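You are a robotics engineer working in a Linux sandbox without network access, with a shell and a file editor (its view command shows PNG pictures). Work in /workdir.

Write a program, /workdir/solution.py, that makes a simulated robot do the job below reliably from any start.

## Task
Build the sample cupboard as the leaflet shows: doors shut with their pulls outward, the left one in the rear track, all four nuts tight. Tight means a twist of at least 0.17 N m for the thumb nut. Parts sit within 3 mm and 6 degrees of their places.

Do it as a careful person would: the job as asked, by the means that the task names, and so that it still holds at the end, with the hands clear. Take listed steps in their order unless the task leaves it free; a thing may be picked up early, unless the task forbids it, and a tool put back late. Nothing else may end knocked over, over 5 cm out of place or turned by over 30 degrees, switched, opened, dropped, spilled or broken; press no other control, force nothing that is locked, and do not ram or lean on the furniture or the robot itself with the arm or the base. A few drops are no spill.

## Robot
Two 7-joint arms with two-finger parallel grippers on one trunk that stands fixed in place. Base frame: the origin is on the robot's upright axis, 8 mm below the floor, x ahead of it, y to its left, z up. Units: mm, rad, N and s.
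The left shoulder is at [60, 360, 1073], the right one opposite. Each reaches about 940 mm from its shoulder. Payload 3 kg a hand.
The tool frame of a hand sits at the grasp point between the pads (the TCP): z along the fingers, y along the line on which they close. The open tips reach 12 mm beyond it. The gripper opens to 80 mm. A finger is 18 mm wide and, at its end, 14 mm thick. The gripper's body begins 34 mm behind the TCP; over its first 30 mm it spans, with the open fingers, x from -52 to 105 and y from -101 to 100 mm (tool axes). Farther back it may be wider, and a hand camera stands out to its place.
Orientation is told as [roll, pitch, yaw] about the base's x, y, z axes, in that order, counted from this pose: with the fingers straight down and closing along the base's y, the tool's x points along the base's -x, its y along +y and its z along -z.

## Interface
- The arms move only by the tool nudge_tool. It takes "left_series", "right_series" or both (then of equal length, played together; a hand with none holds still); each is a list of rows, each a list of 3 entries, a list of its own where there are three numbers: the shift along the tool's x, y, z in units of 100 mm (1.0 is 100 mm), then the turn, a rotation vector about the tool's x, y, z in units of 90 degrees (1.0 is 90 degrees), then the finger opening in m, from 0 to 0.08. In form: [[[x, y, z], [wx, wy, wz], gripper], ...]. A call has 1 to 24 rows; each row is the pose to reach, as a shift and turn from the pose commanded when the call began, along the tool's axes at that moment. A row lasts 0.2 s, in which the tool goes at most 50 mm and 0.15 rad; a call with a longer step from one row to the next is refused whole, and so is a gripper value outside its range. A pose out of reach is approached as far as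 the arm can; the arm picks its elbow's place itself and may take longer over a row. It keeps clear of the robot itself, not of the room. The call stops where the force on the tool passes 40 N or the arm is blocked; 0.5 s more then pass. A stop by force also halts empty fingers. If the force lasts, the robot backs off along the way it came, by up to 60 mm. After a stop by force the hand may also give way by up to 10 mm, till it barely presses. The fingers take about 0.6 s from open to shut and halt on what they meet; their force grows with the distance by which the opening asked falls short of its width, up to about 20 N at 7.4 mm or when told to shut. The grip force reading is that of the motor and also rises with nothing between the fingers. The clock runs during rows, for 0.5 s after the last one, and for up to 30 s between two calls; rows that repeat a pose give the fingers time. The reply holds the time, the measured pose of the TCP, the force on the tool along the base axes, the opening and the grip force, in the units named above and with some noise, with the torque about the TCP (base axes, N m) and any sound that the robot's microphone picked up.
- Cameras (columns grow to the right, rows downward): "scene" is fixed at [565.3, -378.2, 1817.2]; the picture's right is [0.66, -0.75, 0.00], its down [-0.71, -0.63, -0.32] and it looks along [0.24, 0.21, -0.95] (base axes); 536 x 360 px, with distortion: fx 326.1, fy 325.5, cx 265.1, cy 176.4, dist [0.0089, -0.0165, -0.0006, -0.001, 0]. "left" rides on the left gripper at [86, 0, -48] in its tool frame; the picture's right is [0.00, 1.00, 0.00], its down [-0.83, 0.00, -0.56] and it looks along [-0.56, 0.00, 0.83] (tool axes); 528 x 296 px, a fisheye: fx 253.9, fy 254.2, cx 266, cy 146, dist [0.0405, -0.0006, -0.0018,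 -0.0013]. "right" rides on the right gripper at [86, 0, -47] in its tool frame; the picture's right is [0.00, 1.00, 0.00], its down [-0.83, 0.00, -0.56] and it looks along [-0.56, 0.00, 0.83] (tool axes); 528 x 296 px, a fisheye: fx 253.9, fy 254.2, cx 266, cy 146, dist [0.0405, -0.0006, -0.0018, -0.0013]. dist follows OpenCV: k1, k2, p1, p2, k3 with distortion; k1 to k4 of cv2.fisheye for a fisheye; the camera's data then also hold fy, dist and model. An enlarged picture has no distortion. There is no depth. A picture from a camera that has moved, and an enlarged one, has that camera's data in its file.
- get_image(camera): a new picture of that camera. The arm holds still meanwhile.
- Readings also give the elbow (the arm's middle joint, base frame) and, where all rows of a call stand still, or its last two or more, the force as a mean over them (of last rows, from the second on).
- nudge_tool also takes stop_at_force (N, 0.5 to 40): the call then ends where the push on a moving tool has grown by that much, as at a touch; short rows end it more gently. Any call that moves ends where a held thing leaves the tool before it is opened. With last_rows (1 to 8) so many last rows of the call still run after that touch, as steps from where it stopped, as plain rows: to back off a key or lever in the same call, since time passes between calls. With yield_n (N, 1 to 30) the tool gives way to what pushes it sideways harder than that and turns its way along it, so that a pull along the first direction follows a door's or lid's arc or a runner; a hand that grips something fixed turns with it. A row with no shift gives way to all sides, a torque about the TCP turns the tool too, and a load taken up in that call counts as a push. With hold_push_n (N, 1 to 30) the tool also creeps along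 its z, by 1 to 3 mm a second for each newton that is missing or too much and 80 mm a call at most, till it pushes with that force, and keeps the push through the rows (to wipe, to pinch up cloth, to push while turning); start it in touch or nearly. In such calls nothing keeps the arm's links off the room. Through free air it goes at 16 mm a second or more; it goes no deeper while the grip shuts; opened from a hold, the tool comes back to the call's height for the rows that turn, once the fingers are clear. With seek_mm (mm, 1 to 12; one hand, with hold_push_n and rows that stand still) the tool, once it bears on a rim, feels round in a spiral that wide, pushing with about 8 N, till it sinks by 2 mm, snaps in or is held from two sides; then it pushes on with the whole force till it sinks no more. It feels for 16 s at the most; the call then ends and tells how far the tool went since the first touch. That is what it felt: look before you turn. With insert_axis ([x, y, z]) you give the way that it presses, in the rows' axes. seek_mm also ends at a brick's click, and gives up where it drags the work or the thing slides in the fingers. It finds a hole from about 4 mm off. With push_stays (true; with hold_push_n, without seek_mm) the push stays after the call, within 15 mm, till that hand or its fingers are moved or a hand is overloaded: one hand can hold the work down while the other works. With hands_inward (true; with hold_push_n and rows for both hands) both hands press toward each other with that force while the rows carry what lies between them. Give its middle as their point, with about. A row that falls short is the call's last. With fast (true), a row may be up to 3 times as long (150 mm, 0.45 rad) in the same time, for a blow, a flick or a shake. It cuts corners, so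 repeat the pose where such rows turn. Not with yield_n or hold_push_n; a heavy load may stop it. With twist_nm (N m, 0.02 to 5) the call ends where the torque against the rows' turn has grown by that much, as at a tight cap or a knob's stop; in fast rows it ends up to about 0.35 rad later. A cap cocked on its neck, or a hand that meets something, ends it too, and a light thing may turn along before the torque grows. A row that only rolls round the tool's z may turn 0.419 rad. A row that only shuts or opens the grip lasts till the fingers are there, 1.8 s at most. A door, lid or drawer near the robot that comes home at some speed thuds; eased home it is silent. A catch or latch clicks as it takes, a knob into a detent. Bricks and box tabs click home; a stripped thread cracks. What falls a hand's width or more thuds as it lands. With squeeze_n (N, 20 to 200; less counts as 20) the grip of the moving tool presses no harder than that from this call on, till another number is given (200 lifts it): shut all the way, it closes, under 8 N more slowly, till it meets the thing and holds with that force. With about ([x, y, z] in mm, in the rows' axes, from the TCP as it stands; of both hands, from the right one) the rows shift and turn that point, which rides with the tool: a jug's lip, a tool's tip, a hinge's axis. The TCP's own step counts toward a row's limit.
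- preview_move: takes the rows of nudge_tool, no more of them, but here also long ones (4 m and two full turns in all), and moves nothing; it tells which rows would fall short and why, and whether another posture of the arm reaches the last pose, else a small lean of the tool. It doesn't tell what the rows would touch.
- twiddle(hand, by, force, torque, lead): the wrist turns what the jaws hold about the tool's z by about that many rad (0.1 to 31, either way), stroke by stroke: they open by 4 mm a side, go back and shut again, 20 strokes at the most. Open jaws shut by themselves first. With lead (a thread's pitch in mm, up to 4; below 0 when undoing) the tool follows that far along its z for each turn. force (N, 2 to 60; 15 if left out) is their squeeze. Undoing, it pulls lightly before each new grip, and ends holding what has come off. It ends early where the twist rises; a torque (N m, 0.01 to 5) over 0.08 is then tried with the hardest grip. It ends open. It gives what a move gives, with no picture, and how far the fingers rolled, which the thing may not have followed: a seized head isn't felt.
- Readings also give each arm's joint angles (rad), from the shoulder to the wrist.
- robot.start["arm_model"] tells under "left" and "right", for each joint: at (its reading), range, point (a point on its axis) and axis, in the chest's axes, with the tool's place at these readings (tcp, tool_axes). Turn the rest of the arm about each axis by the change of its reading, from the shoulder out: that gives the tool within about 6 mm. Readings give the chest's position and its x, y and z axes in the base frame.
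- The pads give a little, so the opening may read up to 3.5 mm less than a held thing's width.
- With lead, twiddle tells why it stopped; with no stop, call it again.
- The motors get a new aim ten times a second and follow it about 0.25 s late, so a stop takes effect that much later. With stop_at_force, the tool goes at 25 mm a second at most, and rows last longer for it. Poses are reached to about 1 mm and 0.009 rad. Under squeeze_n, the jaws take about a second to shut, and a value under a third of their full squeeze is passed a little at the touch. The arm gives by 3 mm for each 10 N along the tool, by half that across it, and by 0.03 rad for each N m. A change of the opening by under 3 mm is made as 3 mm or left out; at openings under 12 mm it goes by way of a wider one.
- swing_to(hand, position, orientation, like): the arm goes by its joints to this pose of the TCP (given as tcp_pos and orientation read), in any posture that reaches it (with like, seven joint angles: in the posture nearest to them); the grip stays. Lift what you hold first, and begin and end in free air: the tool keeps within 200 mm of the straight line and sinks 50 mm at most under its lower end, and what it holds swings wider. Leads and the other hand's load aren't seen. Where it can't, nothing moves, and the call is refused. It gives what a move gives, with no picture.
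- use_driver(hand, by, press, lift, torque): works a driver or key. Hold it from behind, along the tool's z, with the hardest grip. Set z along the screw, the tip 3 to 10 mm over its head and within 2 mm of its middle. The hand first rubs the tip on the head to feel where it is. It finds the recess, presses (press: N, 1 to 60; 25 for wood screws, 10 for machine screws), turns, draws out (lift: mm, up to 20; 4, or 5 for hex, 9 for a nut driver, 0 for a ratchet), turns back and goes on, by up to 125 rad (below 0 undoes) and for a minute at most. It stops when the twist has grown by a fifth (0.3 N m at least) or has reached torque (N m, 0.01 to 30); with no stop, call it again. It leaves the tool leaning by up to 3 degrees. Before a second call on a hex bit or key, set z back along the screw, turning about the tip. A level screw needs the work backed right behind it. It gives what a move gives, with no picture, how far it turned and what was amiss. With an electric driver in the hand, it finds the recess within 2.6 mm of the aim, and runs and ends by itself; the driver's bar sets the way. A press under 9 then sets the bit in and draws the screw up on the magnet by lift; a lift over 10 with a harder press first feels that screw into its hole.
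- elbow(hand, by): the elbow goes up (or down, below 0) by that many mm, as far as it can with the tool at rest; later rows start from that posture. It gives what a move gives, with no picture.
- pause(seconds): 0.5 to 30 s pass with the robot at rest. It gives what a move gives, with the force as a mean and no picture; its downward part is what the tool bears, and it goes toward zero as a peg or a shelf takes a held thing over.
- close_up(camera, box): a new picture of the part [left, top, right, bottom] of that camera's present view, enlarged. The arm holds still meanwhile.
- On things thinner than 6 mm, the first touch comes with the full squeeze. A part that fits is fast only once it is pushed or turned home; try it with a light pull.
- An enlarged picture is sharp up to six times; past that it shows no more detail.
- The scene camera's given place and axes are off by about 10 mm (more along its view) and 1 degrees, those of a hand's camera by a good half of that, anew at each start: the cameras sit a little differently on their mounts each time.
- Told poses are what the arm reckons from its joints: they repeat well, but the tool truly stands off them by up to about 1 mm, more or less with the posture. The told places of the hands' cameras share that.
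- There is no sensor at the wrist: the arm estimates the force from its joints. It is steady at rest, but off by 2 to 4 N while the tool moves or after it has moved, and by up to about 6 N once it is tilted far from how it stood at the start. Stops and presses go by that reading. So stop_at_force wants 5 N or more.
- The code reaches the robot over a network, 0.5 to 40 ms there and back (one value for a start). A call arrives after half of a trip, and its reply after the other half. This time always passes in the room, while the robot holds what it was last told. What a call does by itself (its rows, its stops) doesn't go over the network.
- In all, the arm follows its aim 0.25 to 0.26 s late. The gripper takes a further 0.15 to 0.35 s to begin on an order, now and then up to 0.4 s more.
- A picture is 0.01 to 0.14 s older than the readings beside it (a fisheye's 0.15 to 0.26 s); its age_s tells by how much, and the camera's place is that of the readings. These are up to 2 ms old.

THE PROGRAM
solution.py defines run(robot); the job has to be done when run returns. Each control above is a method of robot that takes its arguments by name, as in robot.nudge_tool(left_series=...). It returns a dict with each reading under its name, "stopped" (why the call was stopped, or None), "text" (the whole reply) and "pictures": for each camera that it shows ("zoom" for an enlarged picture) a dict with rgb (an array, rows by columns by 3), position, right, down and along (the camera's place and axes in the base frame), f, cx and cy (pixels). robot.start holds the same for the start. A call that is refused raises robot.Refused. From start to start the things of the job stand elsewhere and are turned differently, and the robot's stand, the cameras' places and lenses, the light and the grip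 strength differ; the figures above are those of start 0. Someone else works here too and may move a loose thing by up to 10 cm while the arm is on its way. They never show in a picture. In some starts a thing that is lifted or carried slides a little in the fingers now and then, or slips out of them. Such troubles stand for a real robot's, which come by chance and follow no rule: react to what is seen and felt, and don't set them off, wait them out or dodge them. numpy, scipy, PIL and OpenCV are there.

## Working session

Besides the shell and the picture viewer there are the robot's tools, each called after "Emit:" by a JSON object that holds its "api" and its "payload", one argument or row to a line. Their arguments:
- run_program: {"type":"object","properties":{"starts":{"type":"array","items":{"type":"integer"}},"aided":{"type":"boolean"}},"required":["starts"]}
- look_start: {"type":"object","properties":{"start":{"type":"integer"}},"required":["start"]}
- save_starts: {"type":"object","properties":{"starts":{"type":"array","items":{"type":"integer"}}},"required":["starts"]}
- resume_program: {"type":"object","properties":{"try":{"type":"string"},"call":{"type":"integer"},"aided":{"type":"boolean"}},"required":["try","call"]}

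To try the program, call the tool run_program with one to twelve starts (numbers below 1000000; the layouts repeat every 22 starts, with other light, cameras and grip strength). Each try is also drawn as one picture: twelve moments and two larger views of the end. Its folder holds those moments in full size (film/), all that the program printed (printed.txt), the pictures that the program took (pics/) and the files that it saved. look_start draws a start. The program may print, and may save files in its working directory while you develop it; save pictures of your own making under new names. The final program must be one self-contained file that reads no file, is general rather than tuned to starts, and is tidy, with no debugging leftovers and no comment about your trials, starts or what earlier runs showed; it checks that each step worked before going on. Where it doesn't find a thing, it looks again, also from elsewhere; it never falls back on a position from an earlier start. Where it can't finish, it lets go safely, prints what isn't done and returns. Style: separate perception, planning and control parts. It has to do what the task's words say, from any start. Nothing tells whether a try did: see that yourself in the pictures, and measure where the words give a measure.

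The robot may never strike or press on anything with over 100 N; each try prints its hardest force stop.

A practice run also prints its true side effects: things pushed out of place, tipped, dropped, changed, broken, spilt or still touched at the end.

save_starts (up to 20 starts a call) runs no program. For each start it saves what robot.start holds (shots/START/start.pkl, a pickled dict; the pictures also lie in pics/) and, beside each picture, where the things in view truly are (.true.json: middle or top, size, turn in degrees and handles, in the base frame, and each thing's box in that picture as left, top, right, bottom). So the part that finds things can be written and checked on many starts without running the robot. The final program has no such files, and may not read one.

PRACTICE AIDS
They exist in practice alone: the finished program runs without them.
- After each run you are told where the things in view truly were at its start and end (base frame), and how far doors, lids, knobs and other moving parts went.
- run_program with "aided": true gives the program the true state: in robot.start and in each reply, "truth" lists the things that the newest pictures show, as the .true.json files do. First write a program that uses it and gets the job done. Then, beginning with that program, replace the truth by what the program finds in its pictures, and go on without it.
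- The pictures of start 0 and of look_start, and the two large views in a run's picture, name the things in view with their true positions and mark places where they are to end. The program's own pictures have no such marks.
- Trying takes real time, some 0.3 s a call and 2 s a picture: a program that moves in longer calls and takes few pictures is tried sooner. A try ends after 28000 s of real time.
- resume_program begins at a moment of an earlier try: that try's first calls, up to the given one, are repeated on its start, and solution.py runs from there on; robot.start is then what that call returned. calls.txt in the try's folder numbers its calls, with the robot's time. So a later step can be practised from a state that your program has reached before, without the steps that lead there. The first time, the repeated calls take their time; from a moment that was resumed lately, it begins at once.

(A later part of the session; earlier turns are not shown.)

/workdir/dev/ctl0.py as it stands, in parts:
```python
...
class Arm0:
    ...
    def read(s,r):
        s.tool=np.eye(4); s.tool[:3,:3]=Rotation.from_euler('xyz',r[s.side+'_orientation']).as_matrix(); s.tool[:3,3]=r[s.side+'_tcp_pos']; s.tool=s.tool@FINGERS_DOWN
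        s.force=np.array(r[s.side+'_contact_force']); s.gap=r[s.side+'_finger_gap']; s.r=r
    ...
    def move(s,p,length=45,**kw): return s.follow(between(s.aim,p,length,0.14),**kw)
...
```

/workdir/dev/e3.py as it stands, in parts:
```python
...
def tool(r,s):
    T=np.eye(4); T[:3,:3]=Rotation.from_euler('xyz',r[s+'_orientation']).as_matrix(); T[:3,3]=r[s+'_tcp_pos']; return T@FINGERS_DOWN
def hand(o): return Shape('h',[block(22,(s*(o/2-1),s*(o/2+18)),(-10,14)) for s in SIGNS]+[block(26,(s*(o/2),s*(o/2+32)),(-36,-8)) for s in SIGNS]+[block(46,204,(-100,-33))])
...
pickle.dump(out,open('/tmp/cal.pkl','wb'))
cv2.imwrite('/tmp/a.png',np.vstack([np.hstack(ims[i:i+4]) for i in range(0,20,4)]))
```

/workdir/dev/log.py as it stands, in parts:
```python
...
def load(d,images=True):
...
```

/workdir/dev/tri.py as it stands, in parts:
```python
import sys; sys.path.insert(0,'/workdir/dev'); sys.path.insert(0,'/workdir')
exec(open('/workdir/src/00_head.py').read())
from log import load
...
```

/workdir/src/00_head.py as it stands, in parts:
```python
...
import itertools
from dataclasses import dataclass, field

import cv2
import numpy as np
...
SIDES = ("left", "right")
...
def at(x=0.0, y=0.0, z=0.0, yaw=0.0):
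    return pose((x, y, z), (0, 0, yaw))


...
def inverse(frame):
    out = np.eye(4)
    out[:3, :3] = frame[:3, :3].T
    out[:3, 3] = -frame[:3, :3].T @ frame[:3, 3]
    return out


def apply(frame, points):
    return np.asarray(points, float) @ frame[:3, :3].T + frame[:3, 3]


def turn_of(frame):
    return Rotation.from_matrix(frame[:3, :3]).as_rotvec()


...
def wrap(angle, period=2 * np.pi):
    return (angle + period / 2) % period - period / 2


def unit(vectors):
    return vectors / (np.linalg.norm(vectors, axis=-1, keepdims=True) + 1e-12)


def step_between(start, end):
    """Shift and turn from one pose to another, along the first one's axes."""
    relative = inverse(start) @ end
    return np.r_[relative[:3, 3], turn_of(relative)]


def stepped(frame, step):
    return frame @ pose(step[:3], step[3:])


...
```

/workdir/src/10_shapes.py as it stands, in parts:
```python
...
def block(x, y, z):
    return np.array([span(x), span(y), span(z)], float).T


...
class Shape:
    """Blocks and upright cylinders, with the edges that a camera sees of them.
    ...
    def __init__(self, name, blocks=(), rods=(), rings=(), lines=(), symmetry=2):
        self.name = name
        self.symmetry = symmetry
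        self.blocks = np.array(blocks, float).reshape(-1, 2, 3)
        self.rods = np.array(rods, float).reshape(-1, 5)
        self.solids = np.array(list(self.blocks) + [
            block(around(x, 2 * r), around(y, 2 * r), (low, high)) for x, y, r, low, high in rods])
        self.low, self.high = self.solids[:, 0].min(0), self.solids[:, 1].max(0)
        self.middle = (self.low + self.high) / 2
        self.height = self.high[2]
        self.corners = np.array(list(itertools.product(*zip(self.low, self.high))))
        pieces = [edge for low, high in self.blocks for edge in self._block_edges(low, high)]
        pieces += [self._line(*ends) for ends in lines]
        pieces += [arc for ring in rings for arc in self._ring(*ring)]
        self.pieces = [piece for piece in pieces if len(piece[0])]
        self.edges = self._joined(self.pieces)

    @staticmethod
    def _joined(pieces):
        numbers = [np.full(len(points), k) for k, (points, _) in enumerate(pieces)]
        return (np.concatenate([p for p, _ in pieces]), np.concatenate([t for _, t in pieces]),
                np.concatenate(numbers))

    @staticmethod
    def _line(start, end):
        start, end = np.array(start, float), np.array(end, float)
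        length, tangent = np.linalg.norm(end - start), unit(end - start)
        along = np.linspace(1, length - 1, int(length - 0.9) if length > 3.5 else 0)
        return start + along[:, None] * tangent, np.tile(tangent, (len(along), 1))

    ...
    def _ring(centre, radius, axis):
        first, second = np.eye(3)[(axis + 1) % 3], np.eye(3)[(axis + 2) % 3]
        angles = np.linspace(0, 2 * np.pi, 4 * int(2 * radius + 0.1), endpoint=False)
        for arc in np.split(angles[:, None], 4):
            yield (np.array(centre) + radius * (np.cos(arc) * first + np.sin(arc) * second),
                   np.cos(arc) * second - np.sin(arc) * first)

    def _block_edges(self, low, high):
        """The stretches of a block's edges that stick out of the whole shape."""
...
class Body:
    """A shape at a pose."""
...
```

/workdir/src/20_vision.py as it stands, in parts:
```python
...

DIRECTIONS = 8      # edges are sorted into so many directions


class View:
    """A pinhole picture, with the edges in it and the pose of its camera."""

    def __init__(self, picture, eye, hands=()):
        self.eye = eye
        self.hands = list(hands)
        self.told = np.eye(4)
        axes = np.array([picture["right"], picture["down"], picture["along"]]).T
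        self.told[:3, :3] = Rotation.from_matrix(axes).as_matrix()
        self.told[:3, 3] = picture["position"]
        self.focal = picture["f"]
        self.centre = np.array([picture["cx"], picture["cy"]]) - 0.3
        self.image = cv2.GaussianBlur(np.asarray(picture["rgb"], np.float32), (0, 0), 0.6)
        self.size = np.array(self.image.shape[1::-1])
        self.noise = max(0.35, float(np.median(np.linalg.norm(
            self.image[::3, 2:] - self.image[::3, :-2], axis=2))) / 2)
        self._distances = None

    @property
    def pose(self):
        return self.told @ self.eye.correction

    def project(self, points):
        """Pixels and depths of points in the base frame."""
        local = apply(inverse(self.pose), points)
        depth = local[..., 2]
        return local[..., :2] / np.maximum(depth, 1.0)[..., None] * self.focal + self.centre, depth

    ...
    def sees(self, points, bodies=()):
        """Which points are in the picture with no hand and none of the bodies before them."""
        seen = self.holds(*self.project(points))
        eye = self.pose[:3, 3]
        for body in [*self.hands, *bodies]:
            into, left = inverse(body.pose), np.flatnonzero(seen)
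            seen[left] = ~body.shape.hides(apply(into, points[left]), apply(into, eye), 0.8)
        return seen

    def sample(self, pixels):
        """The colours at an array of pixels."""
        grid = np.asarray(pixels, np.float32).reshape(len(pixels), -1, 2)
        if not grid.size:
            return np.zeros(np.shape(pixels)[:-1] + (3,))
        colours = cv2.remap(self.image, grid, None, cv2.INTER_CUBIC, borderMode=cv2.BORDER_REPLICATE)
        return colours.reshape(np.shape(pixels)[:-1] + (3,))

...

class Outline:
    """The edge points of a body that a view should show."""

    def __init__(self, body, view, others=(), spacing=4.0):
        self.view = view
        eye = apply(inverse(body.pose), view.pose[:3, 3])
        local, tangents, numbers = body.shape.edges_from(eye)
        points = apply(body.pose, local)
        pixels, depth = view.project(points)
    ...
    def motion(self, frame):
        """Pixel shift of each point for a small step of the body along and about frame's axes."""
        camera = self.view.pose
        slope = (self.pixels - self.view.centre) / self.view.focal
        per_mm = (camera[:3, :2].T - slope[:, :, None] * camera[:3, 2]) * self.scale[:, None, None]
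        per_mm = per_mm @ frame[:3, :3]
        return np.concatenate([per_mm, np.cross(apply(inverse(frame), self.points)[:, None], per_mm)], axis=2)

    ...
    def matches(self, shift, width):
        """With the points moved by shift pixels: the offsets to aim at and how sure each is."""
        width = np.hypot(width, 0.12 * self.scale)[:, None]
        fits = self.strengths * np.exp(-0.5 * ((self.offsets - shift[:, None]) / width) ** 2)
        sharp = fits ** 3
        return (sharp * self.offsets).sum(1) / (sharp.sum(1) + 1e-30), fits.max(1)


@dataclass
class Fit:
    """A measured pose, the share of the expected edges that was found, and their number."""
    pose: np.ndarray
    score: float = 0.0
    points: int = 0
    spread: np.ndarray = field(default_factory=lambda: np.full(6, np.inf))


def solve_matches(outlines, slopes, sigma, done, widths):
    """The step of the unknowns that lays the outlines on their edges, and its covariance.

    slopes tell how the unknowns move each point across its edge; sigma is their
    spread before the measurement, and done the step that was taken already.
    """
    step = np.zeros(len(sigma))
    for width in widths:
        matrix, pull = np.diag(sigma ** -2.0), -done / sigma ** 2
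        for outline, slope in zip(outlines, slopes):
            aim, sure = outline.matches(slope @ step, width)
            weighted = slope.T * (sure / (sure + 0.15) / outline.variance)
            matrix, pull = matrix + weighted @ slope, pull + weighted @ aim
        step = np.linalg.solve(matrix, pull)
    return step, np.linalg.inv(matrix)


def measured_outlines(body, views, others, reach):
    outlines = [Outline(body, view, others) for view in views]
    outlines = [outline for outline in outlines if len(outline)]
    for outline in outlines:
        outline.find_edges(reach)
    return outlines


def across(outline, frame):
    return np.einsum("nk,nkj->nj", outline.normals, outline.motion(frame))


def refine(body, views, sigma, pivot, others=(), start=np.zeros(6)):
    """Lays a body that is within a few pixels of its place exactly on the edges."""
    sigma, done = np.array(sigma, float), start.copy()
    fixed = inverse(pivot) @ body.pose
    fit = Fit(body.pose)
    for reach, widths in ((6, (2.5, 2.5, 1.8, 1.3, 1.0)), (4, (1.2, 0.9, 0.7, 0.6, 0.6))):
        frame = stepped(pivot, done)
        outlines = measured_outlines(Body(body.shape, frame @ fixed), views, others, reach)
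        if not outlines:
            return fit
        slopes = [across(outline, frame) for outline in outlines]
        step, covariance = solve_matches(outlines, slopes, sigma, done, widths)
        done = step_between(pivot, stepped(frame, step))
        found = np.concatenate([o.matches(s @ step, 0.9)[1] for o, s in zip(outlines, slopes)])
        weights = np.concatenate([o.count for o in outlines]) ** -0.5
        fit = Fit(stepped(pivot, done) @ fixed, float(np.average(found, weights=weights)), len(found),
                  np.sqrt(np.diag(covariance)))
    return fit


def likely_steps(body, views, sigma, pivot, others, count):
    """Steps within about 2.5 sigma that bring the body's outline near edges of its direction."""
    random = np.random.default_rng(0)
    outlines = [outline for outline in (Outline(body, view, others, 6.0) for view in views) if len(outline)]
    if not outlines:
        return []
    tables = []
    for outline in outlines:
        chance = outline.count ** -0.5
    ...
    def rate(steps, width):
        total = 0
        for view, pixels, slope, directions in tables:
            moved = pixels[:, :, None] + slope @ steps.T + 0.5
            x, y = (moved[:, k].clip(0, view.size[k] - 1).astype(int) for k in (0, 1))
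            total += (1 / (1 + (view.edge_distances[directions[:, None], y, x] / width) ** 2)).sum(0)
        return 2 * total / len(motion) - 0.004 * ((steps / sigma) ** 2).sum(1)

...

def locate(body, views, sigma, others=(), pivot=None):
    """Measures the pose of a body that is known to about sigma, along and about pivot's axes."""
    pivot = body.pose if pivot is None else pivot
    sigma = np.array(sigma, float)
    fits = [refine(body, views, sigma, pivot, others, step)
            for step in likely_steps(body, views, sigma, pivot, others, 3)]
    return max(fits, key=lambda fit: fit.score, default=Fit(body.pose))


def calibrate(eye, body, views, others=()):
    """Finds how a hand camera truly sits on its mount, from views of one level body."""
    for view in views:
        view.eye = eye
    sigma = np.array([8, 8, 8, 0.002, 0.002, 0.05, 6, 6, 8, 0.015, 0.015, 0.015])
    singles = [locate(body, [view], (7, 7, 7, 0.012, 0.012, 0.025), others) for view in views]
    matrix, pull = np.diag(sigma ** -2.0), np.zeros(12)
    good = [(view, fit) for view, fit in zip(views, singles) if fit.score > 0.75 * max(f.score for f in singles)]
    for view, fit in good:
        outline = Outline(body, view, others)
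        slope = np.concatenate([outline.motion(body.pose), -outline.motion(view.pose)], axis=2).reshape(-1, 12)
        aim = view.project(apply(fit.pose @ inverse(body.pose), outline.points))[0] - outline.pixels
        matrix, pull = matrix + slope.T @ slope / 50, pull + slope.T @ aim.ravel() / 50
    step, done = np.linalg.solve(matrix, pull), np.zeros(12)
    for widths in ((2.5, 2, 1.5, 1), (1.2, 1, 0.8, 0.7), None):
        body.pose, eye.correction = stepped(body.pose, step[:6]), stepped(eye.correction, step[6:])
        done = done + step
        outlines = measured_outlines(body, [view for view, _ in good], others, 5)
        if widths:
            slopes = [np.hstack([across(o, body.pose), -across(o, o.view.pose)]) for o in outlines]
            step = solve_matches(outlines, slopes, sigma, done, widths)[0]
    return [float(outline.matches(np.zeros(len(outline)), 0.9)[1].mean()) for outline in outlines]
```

```bash
cd /workdir
python3 - <<'E'
import re
s=open('/workdir/src/20_vision.py').read()
a=s.index('DIRECTIONS = 8'); b=s.index('    @property\n    def pose(self):')
s=s[:a]+'''DIRECTIONS = 8      # edges are sorted into so many directions


def camera_pose(picture):
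    axes = np.array([picture["right"], picture["down"], picture["along"]]).T
    return pose(picture["position"], Rotation.from_matrix(axes).as_rotvec())


@dataclass(eq=False)
class Offset:
    """How a camera truly stands against the pose that is told for it."""
    pose: np.ndarray


class View:
    """A pinhole picture, with the pose of its camera and the arms that may show in it."""

    def __init__(self, picture, offset, arms=()):
        self.offset = offset
        self.arms = list(arms)
        self.told = camera_pose(picture)
        self.focal = picture["f"]
        self.centre = np.array([picture["cx"], picture["cy"]]) - 0.3
        self.image = cv2.GaussianBlur(np.asarray(picture["rgb"], np.float32), (0, 0), 0.6)
        self.size = np.array(self.image.shape[1::-1])
        self.noise = max(0.35, float(np.median(np.linalg.norm(
            self.image[::3, 2:] - self.image[::3, :-2], axis=2))) / 2)

'''+s[b:]
s=s.replace('self.told @ self.eye.correction','self.told @ self.offset.pose').replace('[*self.hands, *bodies]','[*self.arms, *bodies]').replace('with no hand and none','with no arm and none')
a=s.index('    @property\n    def edge_distances'); b=s.index('class Outline')
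s=s[:a]+'''    def on_plane(self, pixels, height):
        """Where the pixels' rays meet a level plane."""
        camera = self.pose
        rays = np.c_[(pixels - self.centre) / self.focal, np.ones(len(pixels))] @ camera[:3, :3].T
        return camera[:2, 3] + rays[:, :2] * (camera[2, 3] - height) / np.maximum(-rays[:, 2:], 0.01)

    @cached_property
    def edges(self):
        """The picture's edge pixels and the angles of their normals."""
        dx, dy = cv2.Sobel(self.image, cv2.CV_32F, 1, 0), cv2.Sobel(self.image, cv2.CV_32F, 0, 1)
        xx, yy, xy = (dx * dx).sum(2), (dy * dy).sum(2), (dx * dy).sum(2)
        angle = 0.5 * np.arctan2(cv2.blur(2 * xy, (3, 3)), cv2.blur(xx - yy, (3, 3)))
        size, limit = np.sqrt(xx + yy), 8 * (1.5 + 2.5 * self.noise)
        rows, columns = np.nonzero(cv2.Canny(np.int16(size * np.cos(angle)), np.int16(size * np.sin(angle)),
                                             limit, 1.8 * limit, L2gradient=True))
        return np.c_[columns, rows], angle[rows, columns]

    @cached_property
    def edge_distances(self):
        return distance_maps(*self.edges, self.size)


def distance_maps(cells, angles, size):
    """For each direction, every cell's distance to the next edge whose normal points that way."""
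    maps = np.ones((DIRECTIONS, size[1], size[0]), np.uint8)
    for k, layer in enumerate(maps):
        columns, rows = cells[np.abs(wrap(angles - k * np.pi / DIRECTIONS, np.pi)) < 0.36].T
        layer[rows, columns] = 0
    return np.array([cv2.distanceTransform(layer, cv2.DIST_L2, 3).clip(0, 60) for layer in maps], np.float16)


def direction_of(normals):
    return np.round(np.arctan2(normals[:, 1], normals[:, 0]) * DIRECTIONS / np.pi).astype(int) % DIRECTIONS


'''+s[b:]
a=s.index('@dataclass\nclass Fit'); b=s.index('def solve_matches')
s=s[:a]+'''@dataclass
class Fit:
    """A measured pose, and the share of the expected edges that was found there."""
    pose: np.ndarray
    score: float = 0.0


'''+s[b:]
a=s.index('def refine('); b=s.index('def likely_steps')
s=s[:a]+'''def share_found(outlines, shifts):
    """The share of the outlines that lies on edges; a few short ones don't count in full."""
    found = sum((o.matches(shift, 0.9)[1] * o.count ** -0.5).sum() for o, shift in zip(outlines, shifts))
    return float(found / max(10.0, sum((o.count ** -0.5).sum() for o in outlines)))


def refine(body, views, sigma, pivot, others, done):
    """Lays a body that the step done brings within a few pixels of its place exactly on the edges."""
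    fixed = inverse(pivot) @ body.pose
    for reach, widths in NARROWING:
        frame = stepped(pivot, done)
        outlines = measured_outlines(Body(body.shape, frame @ fixed), views, others, reach)
        slopes = [across(outline, frame) for outline in outlines]
        step = solve_matches(outlines, slopes, sigma, done, widths)
        done = step_between(pivot, stepped(frame, step))
    return Fit(stepped(pivot, done) @ fixed, share_found(outlines, [slope @ step for slope in slopes]))


'''+s[b:]
s=s.replace('''lays the outlines on their edges, and its covariance.''','''lays the outlines on their edges.''').replace('return step, np.linalg.inv(matrix)','return step')
s=s.replace('''DIRECTIONS = 8      # edges are sorted into so many directions
''','''DIRECTIONS = 8      # edges are sorted into so many directions
NARROWING = ((6, (2.5, 2.5, 1.8, 1.3, 1.0)), (4, (1.2, 0.9, 0.7, 0.6, 0.6)))    # pixels: reach, widths
''')
s=s.replace('(view.edge_distances[directions[:, None], y, x] / width)','(np.float32(view.edge_distances[directions[:, None], y, x]) / width)')
a=s.index('def locate(')
s=s[:a]+'''def locate(body, views, sigma, others=(), pivot=None):
    """Measures the pose of a body that is known to about sigma, along and about pivot's axes."""
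    pivot = body.pose if pivot is None else pivot
    sigma, others = np.array(sigma, float), without(others, body)
    fits = [refine(body, views, sigma, pivot, others, step)
            for step in likely_steps(body, views, sigma, pivot, others, 3)]
    return max(fits, key=lambda fit: fit.score, default=Fit(body.pose))


def adjust(sightings, freedom, others=()):
    """Moves bodies and camera offsets together till all outlines lie on their edges.

    sightings are (body, views); freedom gives the sigma of each body or offset that may move.
    """
    sigma = np.concatenate(list(freedom.values()), dtype=float)
    done = np.zeros(len(sigma))
    for reach, widths in NARROWING:
        outlines, slopes = [], []
        for body, views in sightings:
            for outline in measured_outlines(body, views, without(others, body), reach):
                effects = {body: across(outline, body.pose), outline.view.offset: -across(outline, outline.view.pose)}
                outlines.append(outline)
                slopes.append(np.hstack([effects.get(thing, 0 * effects[body]) for thing in freedom]))
        step = solve_matches(outlines, slopes, sigma, done, widths)
        done = done + step
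        for thing, part in zip(freedom, step.reshape(-1, 6)):
            thing.pose = stepped(thing.pose, part)
    return share_found(outlines, [slope @ step for slope in slopes])


def reconcile(sightings, freedom, others=()):
    """As adjust, for cameras that may be many pixels off: each view is first searched alone."""
    sigma = np.concatenate(list(freedom.values()), dtype=float)
    equations = []
    for body, views in sightings:
        for view in views:
            fit = locate(body, [view], (7, 7, 7, 0.012, 0.012, 0.02), others)
            outline = Outline(body, view, without(others, body))
            if fit.score > 0.4 and len(outline):
                effects = {body: outline.motion(body.pose), view.offset: -outline.motion(view.pose)}
                slope = np.dstack([effects.get(thing, 0 * effects[body]) for thing in freedom])
                aim = view.project(apply(fit.pose @ inverse(body.pose), outline.points))[0] - outline.pixels
                equations.append((slope.reshape(-1, len(sigma)), aim.ravel()))
    step = np.zeros(len(sigma))
    for _ in range(8):
        matrix, pull = np.diag(sigma ** -2.0), np.zeros(len(sigma))
        for slope, aim in equations:
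            weight = 6 / (len(aim) + ((slope @ step - aim) ** 2).sum())
            matrix, pull = matrix + weight * slope.T @ slope, pull + weight * slope.T @ aim
        step = np.linalg.solve(matrix, pull)
    for thing, part in zip(freedom, step.reshape(-1, 6)):
        thing.pose = stepped(thing.pose, part)
    return adjust(sightings, freedom, others)


'''
open('/workdir/src/20_vision.py','w').write(s)
h=open('/workdir/src/00_head.py').read()
h=h.replace('from dataclasses import dataclass, field\n','from dataclasses import dataclass\nfrom functools import cache, cached_property\n')
h+='''def without(things, *unwanted):
    return [thing for thing in things if thing not in unwanted]


'''
open('/workdir/src/00_head.py','w').write(h)
E
cat > dev/e7.py <<'E'
exec(open('/workdir/dev/e3.py').read().split('ims=[]')[0])
def tips(o,tip=11.8,rear=-3.5,mid=9.1,out=14,w=9):
    L=[]
    for s in SIGNS:
        y=lambda d:s*(o/2+d)
        L+=[((w,y(1),tip),(w,y(13),tip)),((w,y(mid),rear),(w,y(mid),tip-1)),((w,y(out),rear),(w,y(out),tip-2)),((-w,y(0),rear),(-w,y(7),rear)),((w,y(0),rear),(w,y(8),rear)),((-w,y(0),rear),(-4,y(0),rear))]
    return Shape('tips',[block(1,1,(-60,-59))],lines=L)
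for S in (14,19,21):
    log=load(f'runs/008_start{S}'); r0=log[0][2]
    b=[t for t in r0['truth'] if t['name']=='cupboard base'][0]
    for s in SIDES:
        base=Body(BASE,at(*b['centre'][:2],b['foot_top_z'][0],np.radians(b['yaw']))); T0=base.pose
        mount=inverse(tool(r0,s))@camera_pose(r0['pictures'][s]); eye=Offset(np.eye(4))
        Z=[(r['pictures']['zoom'],log[i-1][2].get(s+'_finger_gap')) for i,(n,kw,r) in enumerate(log) if n=='close_up' and kw['camera']==s and isinstance(r,dict)][:13]
        V=[View(z,eye,[Body(hand(40),camera_pose(z)@inverse(mount))]) for z,g in Z[:10]]
        t=time.time(); sc=reconcile([(base,V)],{base:(8,8,8,.002,.002,.05),eye:(8,8,8,.015,.015,.015)})
        print(S,s[0],np.round(sc,2),'base err',np.round(base.pose[:3,3]-T0[:3,3],1),'cam',np.round((mount@eye.pose)[:3,3],1),np.round(turn_of(mount@eye.pose),3),'%.1fs'%(time.time()-t))
        print('   singles sd',np.std([step_between(base.pose,locate(base,[v],(2,2,2,.004,.004,.004)).pose) for v in V],0)*[1,1,1,1e3,1e3,1e3])
        for z,g in Z[10:]:
            v=View(z,eye); T=v.told@inverse(mount); B=Body(tips(g),T); f=locate(B,[v],(4,4,4,1e-4,1e-4,1e-4))
            o=measured_outlines(Body(B.shape,f.pose),[v],[],4)[0]; aim,sure=o.matches(np.zeros(len(o)),1.5)
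            print('   ',g,round(f.score,2),step_between(T,f.pose)[:3].round(1),np.round([np.median((aim/o.scale)[o.numbers==k]) if (o.numbers==k).any() else 9 for k in range(12)],2))
E
python3 dev/e7.py
```

```text
14 l 0.83 base err [ 0.8 -1.1  1.8] cam [ 91.8   1.6 -50.5] [-0.471 -0.464  1.515] 1.6s
   singles sd [0.188 0.175 0.253 0.78  0.553 0.648]
    9.9 0.67 [ 1.   0.8 -3. ] [ 0.12  0.17 -0.01 -0.35 -0.04 -0.05 -0.21 -0.11 -0.07  0.29  0.03  0.12]
    40.0 0.75 [ 0.1  0.7 -2.3] [ 0.14  0.19  0.01 -0.24  0.04 -0.17 -0.25 -0.11 -0.12  0.12 -0.14  0.23]
    80.1 0.82 [-0.1  0.7 -2.2] [ 0.06  0.11 -0.03 -0.17  0.03 -0.07 -0.3  -0.08 -0.09  0.14 -0.22  0.11]
14 r 0.79 base err [ 0.1 -0.5  1. ] cam [ 83.   -0.8 -37. ] [-0.464 -0.468  1.511] 1.6s
   singles sd [0.156 0.124 0.15  0.847 0.523 0.386]
    9.9 0.68 [ 1.2  0.1 -2.8] [ 0.17  0.12  0.05 -0.32 -0.   -0.09 -0.05 -0.15  0.01  0.05  0.02  0.04]
    40.0 0.75 [ 0.4  0.1 -2.3] [ 0.13  0.12  0.04 -0.12  0.15 -0.25 -0.06 -0.14 -0.01  0.14 -0.13  0.11]
    80.1 0.81 [ 0.2  0.1 -2.3] [-0.01  0.01 -0.01 -0.12  0.13 -0.09  0.01 -0.07  0.06  0.19 -0.11 -0.04]
19 l 0.89 base err [-0.1 -0.1  0.4] cam [ 84.6  -7.5 -45.1] [-0.477 -0.464  1.514] 1.5s
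   singles sd [0.083 0.14  0.192 0.542 0.503 0.285]
    10.1 0.72 [ 0.5 -0.1 -2.1] [ 0.04  0.16  0.02 -0.19 -0.01 -0.05 -0.16 -0.13 -0.11  0.19 -0.03  0.13]
    40.1 0.75 [ 0.2 -0.1 -1.8] [ 0.18  0.16 -0.02 -0.17  0.03 -0.41 -0.23 -0.08 -0.09  0.1  -0.13  0.12]
    80.0 0.73 [ 0.4 -0.3 -1.9] [ 0.08 -0.11  0.07 -0.17  0.09 -0.03 -0.24 -0.07 -0.14  0.05 -0.12  0.06]
19 r 0.76 base err [-0.1 -0.3  0.6] cam [ 86.   -0.3 -46.3] [-0.467 -0.478  1.517] 1.6s
   singles sd [0.176 0.389 0.821 2.861 1.043 0.689]
    10.1 0.63 [ 0.1  0.1 -2. ] [ 0.19  0.18  0.05 -0.22  0.11 -0.07 -0.14 -0.2  -0.07  0.23 -0.1   0.1 ]
    40.1 0.61 [ 0.1  0.1 -1.8] [ 0.3   0.1   0.06 -0.16  0.13 -0.11 -0.36 -0.16  0.01  0.15 -0.12  0.37]
    80.0 0.68 [ 0.1  0.1 -2. ] [ 0.2  -0.    0.08 -0.35 -0.04 -0.21 -0.2  -0.06  0.08  0.34 -0.07 -0.04]
21 l 0.86 base err [-0.6 -0.8 -0.6] cam [ 91.1  -0.4 -57.2] [-0.472 -0.469  1.509] 1.5s
   singles sd [0.165 0.204 0.233 0.895 0.568 0.665]
    10.1 0.74 [ 0.9 -0.1 -2.1] [ 0.11  0.1   0.01 -0.18  0.07 -0.16 -0.11 -0.06 -0.02  0.25 -0.03  0.1 ]
    40.0 0.78 [ 0.2 -0.1 -1.6] [ 0.14  0.17  0.02 -0.19  0.15 -0.5  -0.27 -0.13 -0.01  0.2  -0.09  0.1 ]
    79.9 0.81 [ 0.1 -0.1 -1.6] [ 0.26  0.13  0.07 -0.18  0.13 -0.09 -0.26 -0.1  -0.1   0.2  -0.03  0.16]
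21 r 0.85 base err [-0.3 -0.7 -0.5] cam [ 95.   -2.8 -56.6] [-0.471 -0.474  1.526] 1.5s
   singles sd [0.13  0.118 0.235 0.753 0.687 0.589]
    10.1 0.74 [ 0.4  0.4 -1.9] [ 0.11  0.21  0.   -0.15  0.09 -0.07 -0.16 -0.17 -0.02  0.15 -0.09  0.17]
    40.0 0.75 [ 0.1  0.4 -1.8] [ 0.26  0.33  0.04 -0.16  0.1  -0.2  -0.11 -0.15 -0.02  0.1  -0.03  0.31]
    79.9 0.82 [ 0.2  0.3 -1.8] [ 0.26  0.14 -0.04 -0.09  0.17 -0.15 -0.12 -0.16 -0.06  0.26 -0.02  0.2 ]
```

```bash
cd /workdir && cat > src/12_robot.py <<'E'
# ======================================================================
# The robot's shapes
# ======================================================================

FINGER_TIP = 10.0       # how far the pads reach beyond the TCP
PAD_MIDDLE = 2.5
PAD_REAR = -5.3
WRIST_TO_TCP = 207.0
WRIST_OFFSET = 88.0
ELBOW_OFFSET = 82.5
UPPER_ARM_LENGTH = 316.0
FOREARM_LENGTH = 384.0

PALM = Shape("palm", [block(48, 203, (-66, -33.5)), block(64, 203, (-105, -60)), block((-53, 0), 90, (-100, -44))],
             rods=[(0, 0, 48, -WRIST_TO_TCP - 95, -70)])
CAMERA = Shape("camera", [block((20, 106), 64, (-95, -33.5))])
WRIST = Shape("wrist", rods=[(0, 0, 58, -125, 125)])
FOREARM = Shape("forearm", rods=[(0, 0, 72, -FOREARM_LENGTH - 50, 0)])
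UPPER_ARM = Shape("upper arm", rods=[(0, 0, 90, 0, UPPER_ARM_LENGTH + 90)])


@cache
def fingers(gap):
    return Shape("fingers", [block(width, (s * (gap / 2 + inner), s * (gap / 2 + outer)), z) for s in SIGNS
                             for width, inner, outer, z in ((18, 0, 14, (PAD_REAR, FINGER_TIP)),
                                                            (20, 7, 21, (-14, -5)), (22, 7, 27, (-34, -14)))])


@cache
def finger_marks(gap):
    """The edges of the fingertips that the hand's own camera sees clearly."""
    lines = [((9, 1, FINGER_TIP), (9, 13, FINGER_TIP)), ((9, 9.1, PAD_REAR), (9, 9.1, 9)),
             ((9, 14, PAD_REAR), (9, 14, 8)), ((-9, 0, PAD_REAR), (-9, 7, PAD_REAR)),
             ((9, 0, PAD_REAR), (9, 8, PAD_REAR))]
    return Shape("finger marks", [block(1, 1, (-60, -59))],
                 lines=[[(x, s * (gap / 2 + y), z) for x, y, z in line] for s in SIGNS for line in lines])


E
cat > dev/s7.py <<'E'
exec(open('/workdir/dev/e3.py').read().split('ims=[]')[0])
import os
def survey7(S):
    log=load(f'runs/007_start{S}'); r0=log[0][2]; out={}
    b=[t for t in r0['truth'] if t['name']=='cupboard base'][0]
    f=f'/tmp/cal{S}.pkl'; cal=pickle.load(open(f,'rb')) if os.path.exists(f) else {}
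    for s in SIDES:
        base=Body(BASE,at(*b['centre'][:2],b['foot_top_z'][0],np.radians(b['yaw']))); T0=base.pose
        mount=inverse(tool(r0,s))@camera_pose(r0['pictures'][s]); eye=Offset(np.eye(4))
        Z=[r['pictures']['zoom'] for n,kw,r in log if n=='close_up' and kw['camera']==s and isinstance(r,dict)]
        mk=lambda z,g:View(z,eye,[Body(sh,camera_pose(z)@inverse(mount)) for sh in (fingers(g),PALM)])
        if s not in cal:
            V=[mk(z,40) for z in Z[4:11]]; F=View(Z[11],eye)
            sc=reconcile([(base,V),(Body(finger_marks(40),F.told@inverse(mount)),[F])],{base:(8,8,8,.002,.002,.05),eye:(8,8,8,.015,.015,.015)})
            print(S,s,round(sc,2),np.round(base.pose[:3,3]-T0[:3,3],1)); cal[s]=eye.pose
        eye.pose=cal[s]; out[s]=[mk(z,80) for z in Z[:4]]
    pickle.dump(cal,open(f,'wb'))
    return out,r0['truth'],T0[2,3]
E
cat > dev/e8.py <<'E'
exec(open('/workdir/dev/s7.py').read())
ims=[]
for S in range(11):
    V,truth,z=survey7(S)
    y,x=np.meshgrid(np.arange(1000,-1000,-3.75),np.arange(1400,250,-3.75)); P=np.stack([x,y,np.full_like(x,z)],-1)
    a,b=[V[s][3].sample(V[s][3].project(P)[0]) for s in SIDES]
    im=np.where((y>0)[...,None],a,b).clip(0,255).astype(np.uint8)[:,:,::-1].copy(); cv2.putText(im,str(S),(3,15),0,.5,(0,0,255)); ims.append(im)
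ims.append(ims[0]*0)
cv2.imwrite('/tmp/a.png',np.vstack([np.hstack(ims[i:i+3]) for i in range(0,12,3)]))
E
python3 dev/e8.py | paste - - - -
```

```text
Traceback (most recent call last):
  File "/workdir/dev/e8.py", line 1, in <module>
    exec(open('/workdir/dev/s7.py').read())
    ~~~~^^^^^^^^^^^^^^^^^^^^^^^^^^^^^^^^^^^
  File "<string>", line 1, in <module>
  File "<string>", line 1, in <module>
  File "<string>", line 1, in <module>
  File "<string>", line 3, in <module>
  File "/workdir/src/12_robot.py", line 17, in <module>
    WRIST = Shape("wrist", rods=[(0, 0, 58, -125, 125)])
  File "/workdir/src/10_shapes.py", line 41, in __init__
    self.edges = self._joined(self.pieces)
                 ~~~~~~~~~~~~^^^^^^^^^^^^^
  File "/workdir/src/10_shapes.py", line 46, in _joined
    return (np.concatenate([p for p, _ in pieces]), np.concatenate([t for _, t in pieces]),
            ~~~~~~~~~~~~~~^^^^^^^^^^^^^^^^^^^^^^^^
ValueError: need at least one array to concatenate
```

View /tmp/a.png

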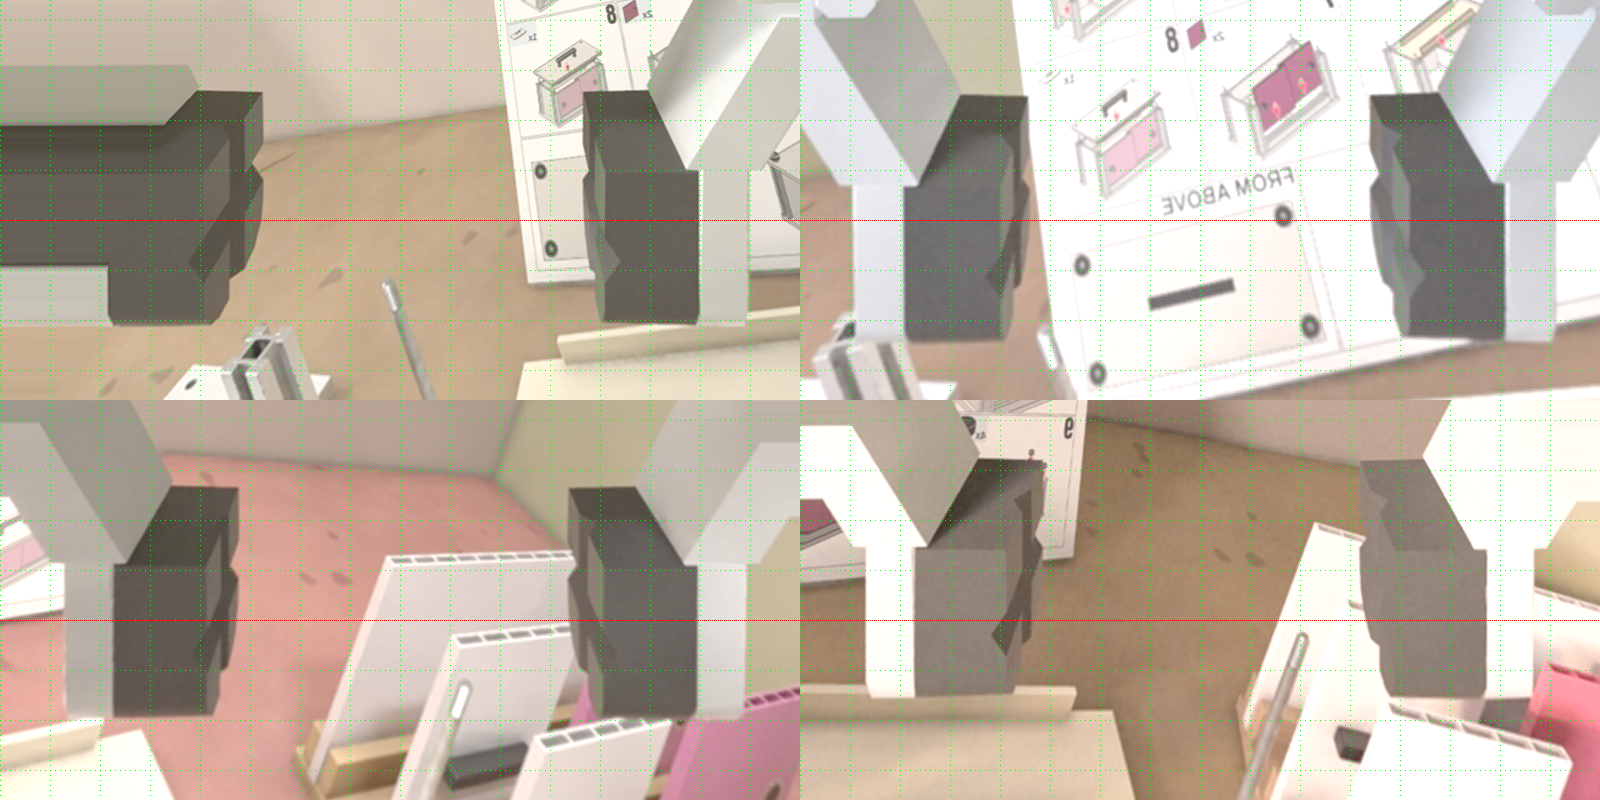

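```bash
cd /workdir && python3 - <<'E'
s=open('/workdir/src/10_shapes.py').read()
a=s.index('        pieces = [edge for low, high in self.blocks'); b=s.index('    @staticmethod\n    def _joined')
s=s[:a]+'''        self.rounding = np.r_[np.zeros(len(self.blocks)), np.ptp(self.solids[len(self.blocks):], axis=1).min(1) / 2]
        self.rings, self.lines = rings, lines

    @cached_property
    def pieces(self):
        pieces = [edge for low, high in self.blocks for edge in self._block_edges(low, high)]
        pieces += [self._line(*ends) for ends in self.lines]
        pieces += [arc for ring in self.rings for arc in self._ring(*ring)]
        return [piece for piece in pieces if len(piece[0])]

    @cached_property
    def edges(self):
        return self._joined(self.pieces)

'''+s[b:]
open('/workdir/src/10_shapes.py','w').write(s)
E
python3 dev/e8.py | paste - - - -
```

```text
0 left 0.64 [-0.9  1.  -1.6]	0 right 0.63 [0.  0.2 3.1]	1 left 0.65 [-0.7  0.4 -0. ]	1 right 0.67 [-0.   1.  -0.6]
2 left 0.69 [ 0.5 -0.  -0.7]	2 right 0.71 [1.6 0.1 0.3]	3 left 0.7 [0.9 1.1 0.5]	3 right 0.5 [ 0.8 -1.4 -0.7]
4 left 0.69 [ 1.1 -0.8  2. ]	4 right 0.74 [ 1.6 -0.2 -0.7]	5 left 0.8 [ 0.7 -0.1  0.2]	5 right 0.63 [ 0.6 -0.7  1.8]
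6 left 0.72 [ 0.4  0.8 -0.2]	6 right 0.67 [ 1.5 -1.3  1.4]	7 left 0.63 [ 1.4 -0.2  1.7]	7 right 0.63 [ 1.4 -0.7  0.6]
8 left 0.63 [0.8 1.1 1. ]	8 right 0.58 [ 0.9 -0.6  0.3]	9 left 0.59 [1.2 2.3 1.3]	9 right 0.69 [ 0.5 -1.8  0.3]
10 left 0.56 [ 2.2 -0.7 -0.2]	10 right 0.58 [-1.   0.5 -0.3]		
```

View /tmp/a.png

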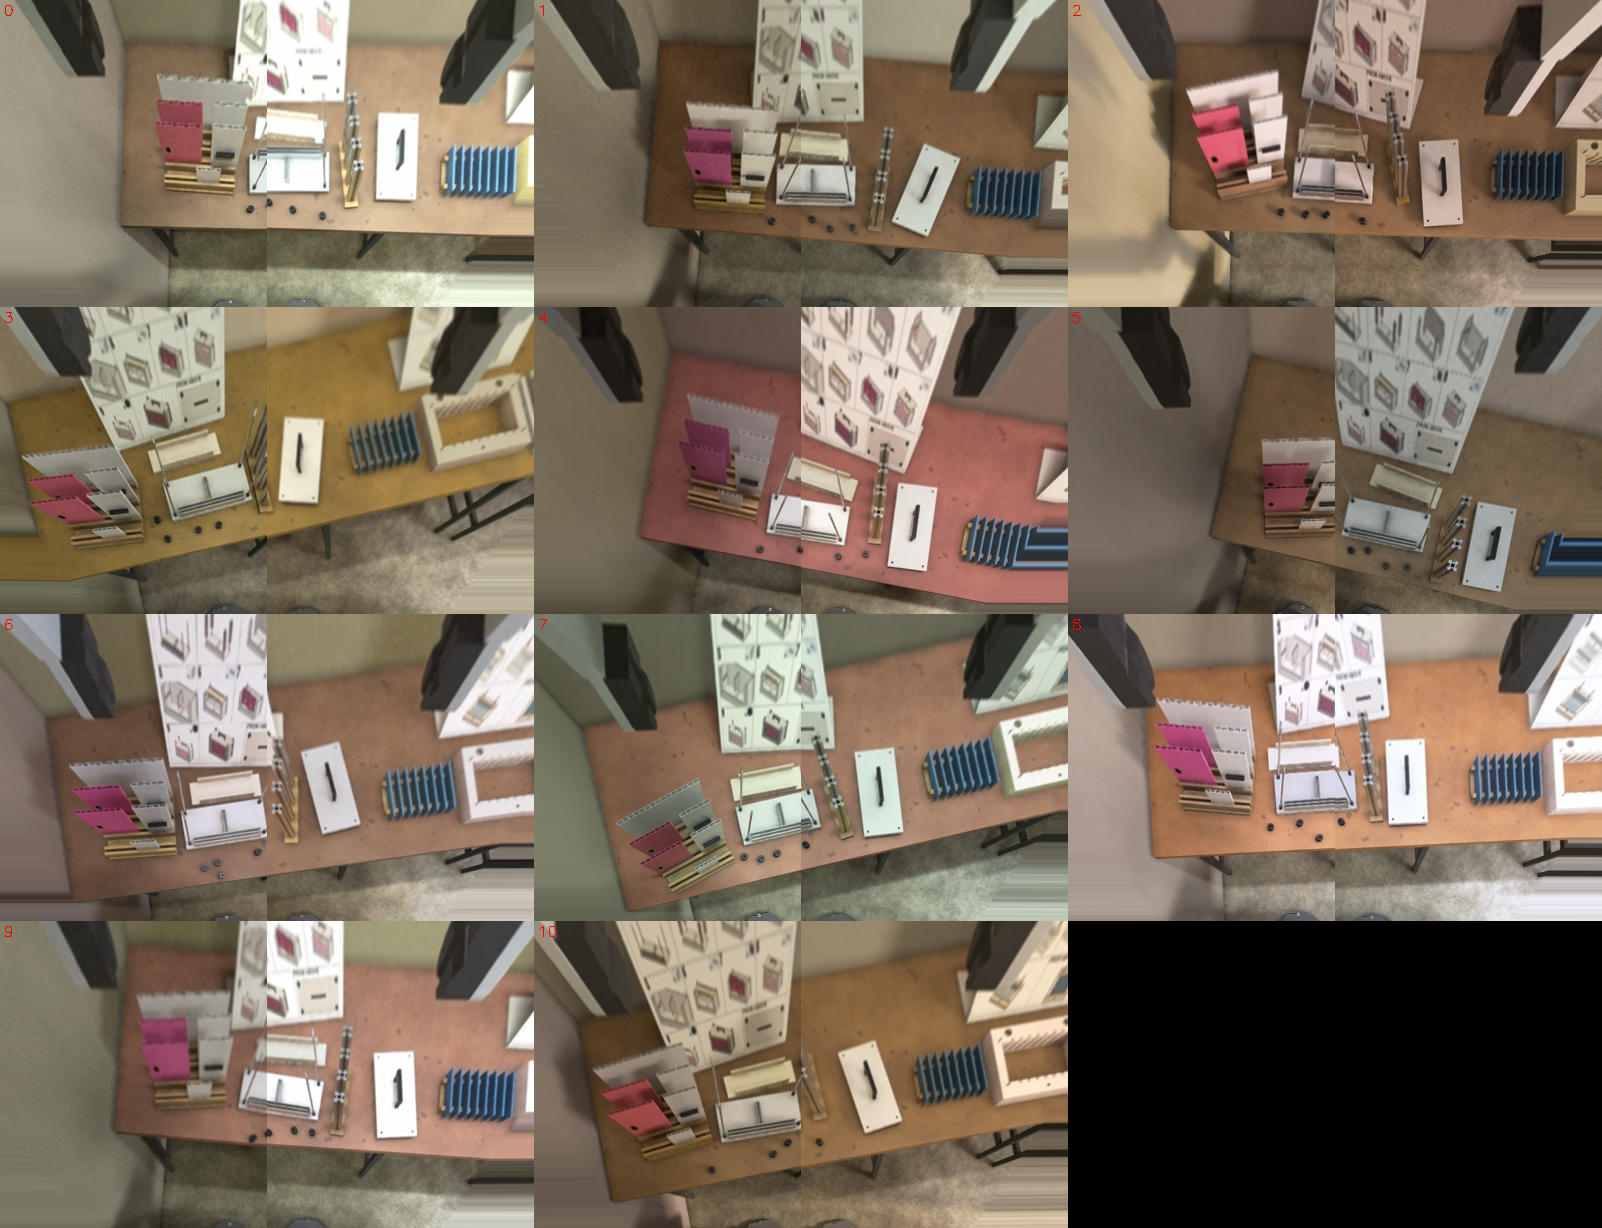

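```bash
cd /workdir && cat > dev/e9.py <<'E'
exec(open('/workdir/dev/s7.py').read())
from scipy.optimize import differential_evolution as de
ims=[]
for S,x0,y0,a0 in ((6,830,160,-88),(7,900,90,-88),(5,820,-230,-101),(9,1020,-80,-85),(3,930,370,-75),(1,950,-30,-90)):
    V,truth,z=survey7(S); VV=[V[s][3] for s in SIDES]
    def corners(p):
        x,y,a,W,H,l,z0=p; T=at(x,y,z+z0,a)@pose(turn=(-l,0,0))
        return apply(T,[(-W/2,0,0),(W/2,0,0),(W/2,0,H),(-W/2,0,H)])
    t=np.linspace(.02,.98,25)[:,None]
    def cost(p):
        c=0
        for v in VV:
            P=v.project(corners(p))[0]; Q=np.roll(P,-1,0); pts=P[:,None]+(Q-P)[:,None]*t; n=unit((Q-P)[:,::-1]*(1,-1)); n*=np.sign(((P.mean(0)-P)*n).sum(1))[:,None]
            d=(v.sample(pts+n[:,None]*.8)-v.sample(pts-n[:,None]*.8)).mean(2); c-=np.sqrt(np.abs(d)).ravel()@np.sign(d).ravel()
        return c
    a0=np.radians(a0)
    r=de(cost,[(x0-30,x0+30),(y0-30,y0+30),(a0-.1,a0+.1),(390,450),(280,450),(.1,.6),(0,6)],popsize=20,maxiter=120,seed=1,polish=False)
    print(S,r.x.round(2),round(r.fun))
    v=VV[y0<0]; im=v.image.clip(0,255).astype(np.uint8)[:,:,::-1].copy(); P=v.project(corners(r.x))[0]
    for p in P: cv2.circle(im,tuple(np.round(p).astype(int)),1,(0,0,255))
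    ims.append(cv2.resize(cv2.getRectSubPix(im,(240,200),tuple(map(float,P.mean(0)))),None,fx=1.5,fy=1.5))
cv2.imwrite('/tmp/a.png',np.vstack([np.hstack(ims[i:i+3]) for i in range(0,6,3)]))
E
python3 dev/e9.py
```

```text
6 [830.34 151.79  -1.56 424.77 303.74   0.52   0.49] -1472
7 [886.62  85.37  -1.52 425.85 303.71   0.52   3.83] -1570
5 [ 829.2  -234.18   -1.82  423.35  303.7     0.52    2.12] -1292
9 [1011.81  -73.94   -1.47  419.73  300.26    0.49    1.65] -1401
3 [924.12 359.4   -1.27 426.83 309.32   0.59   0.03] -812
1 [941.76 -23.98  -1.56 421.64 303.18   0.54   3.38] -1094
```

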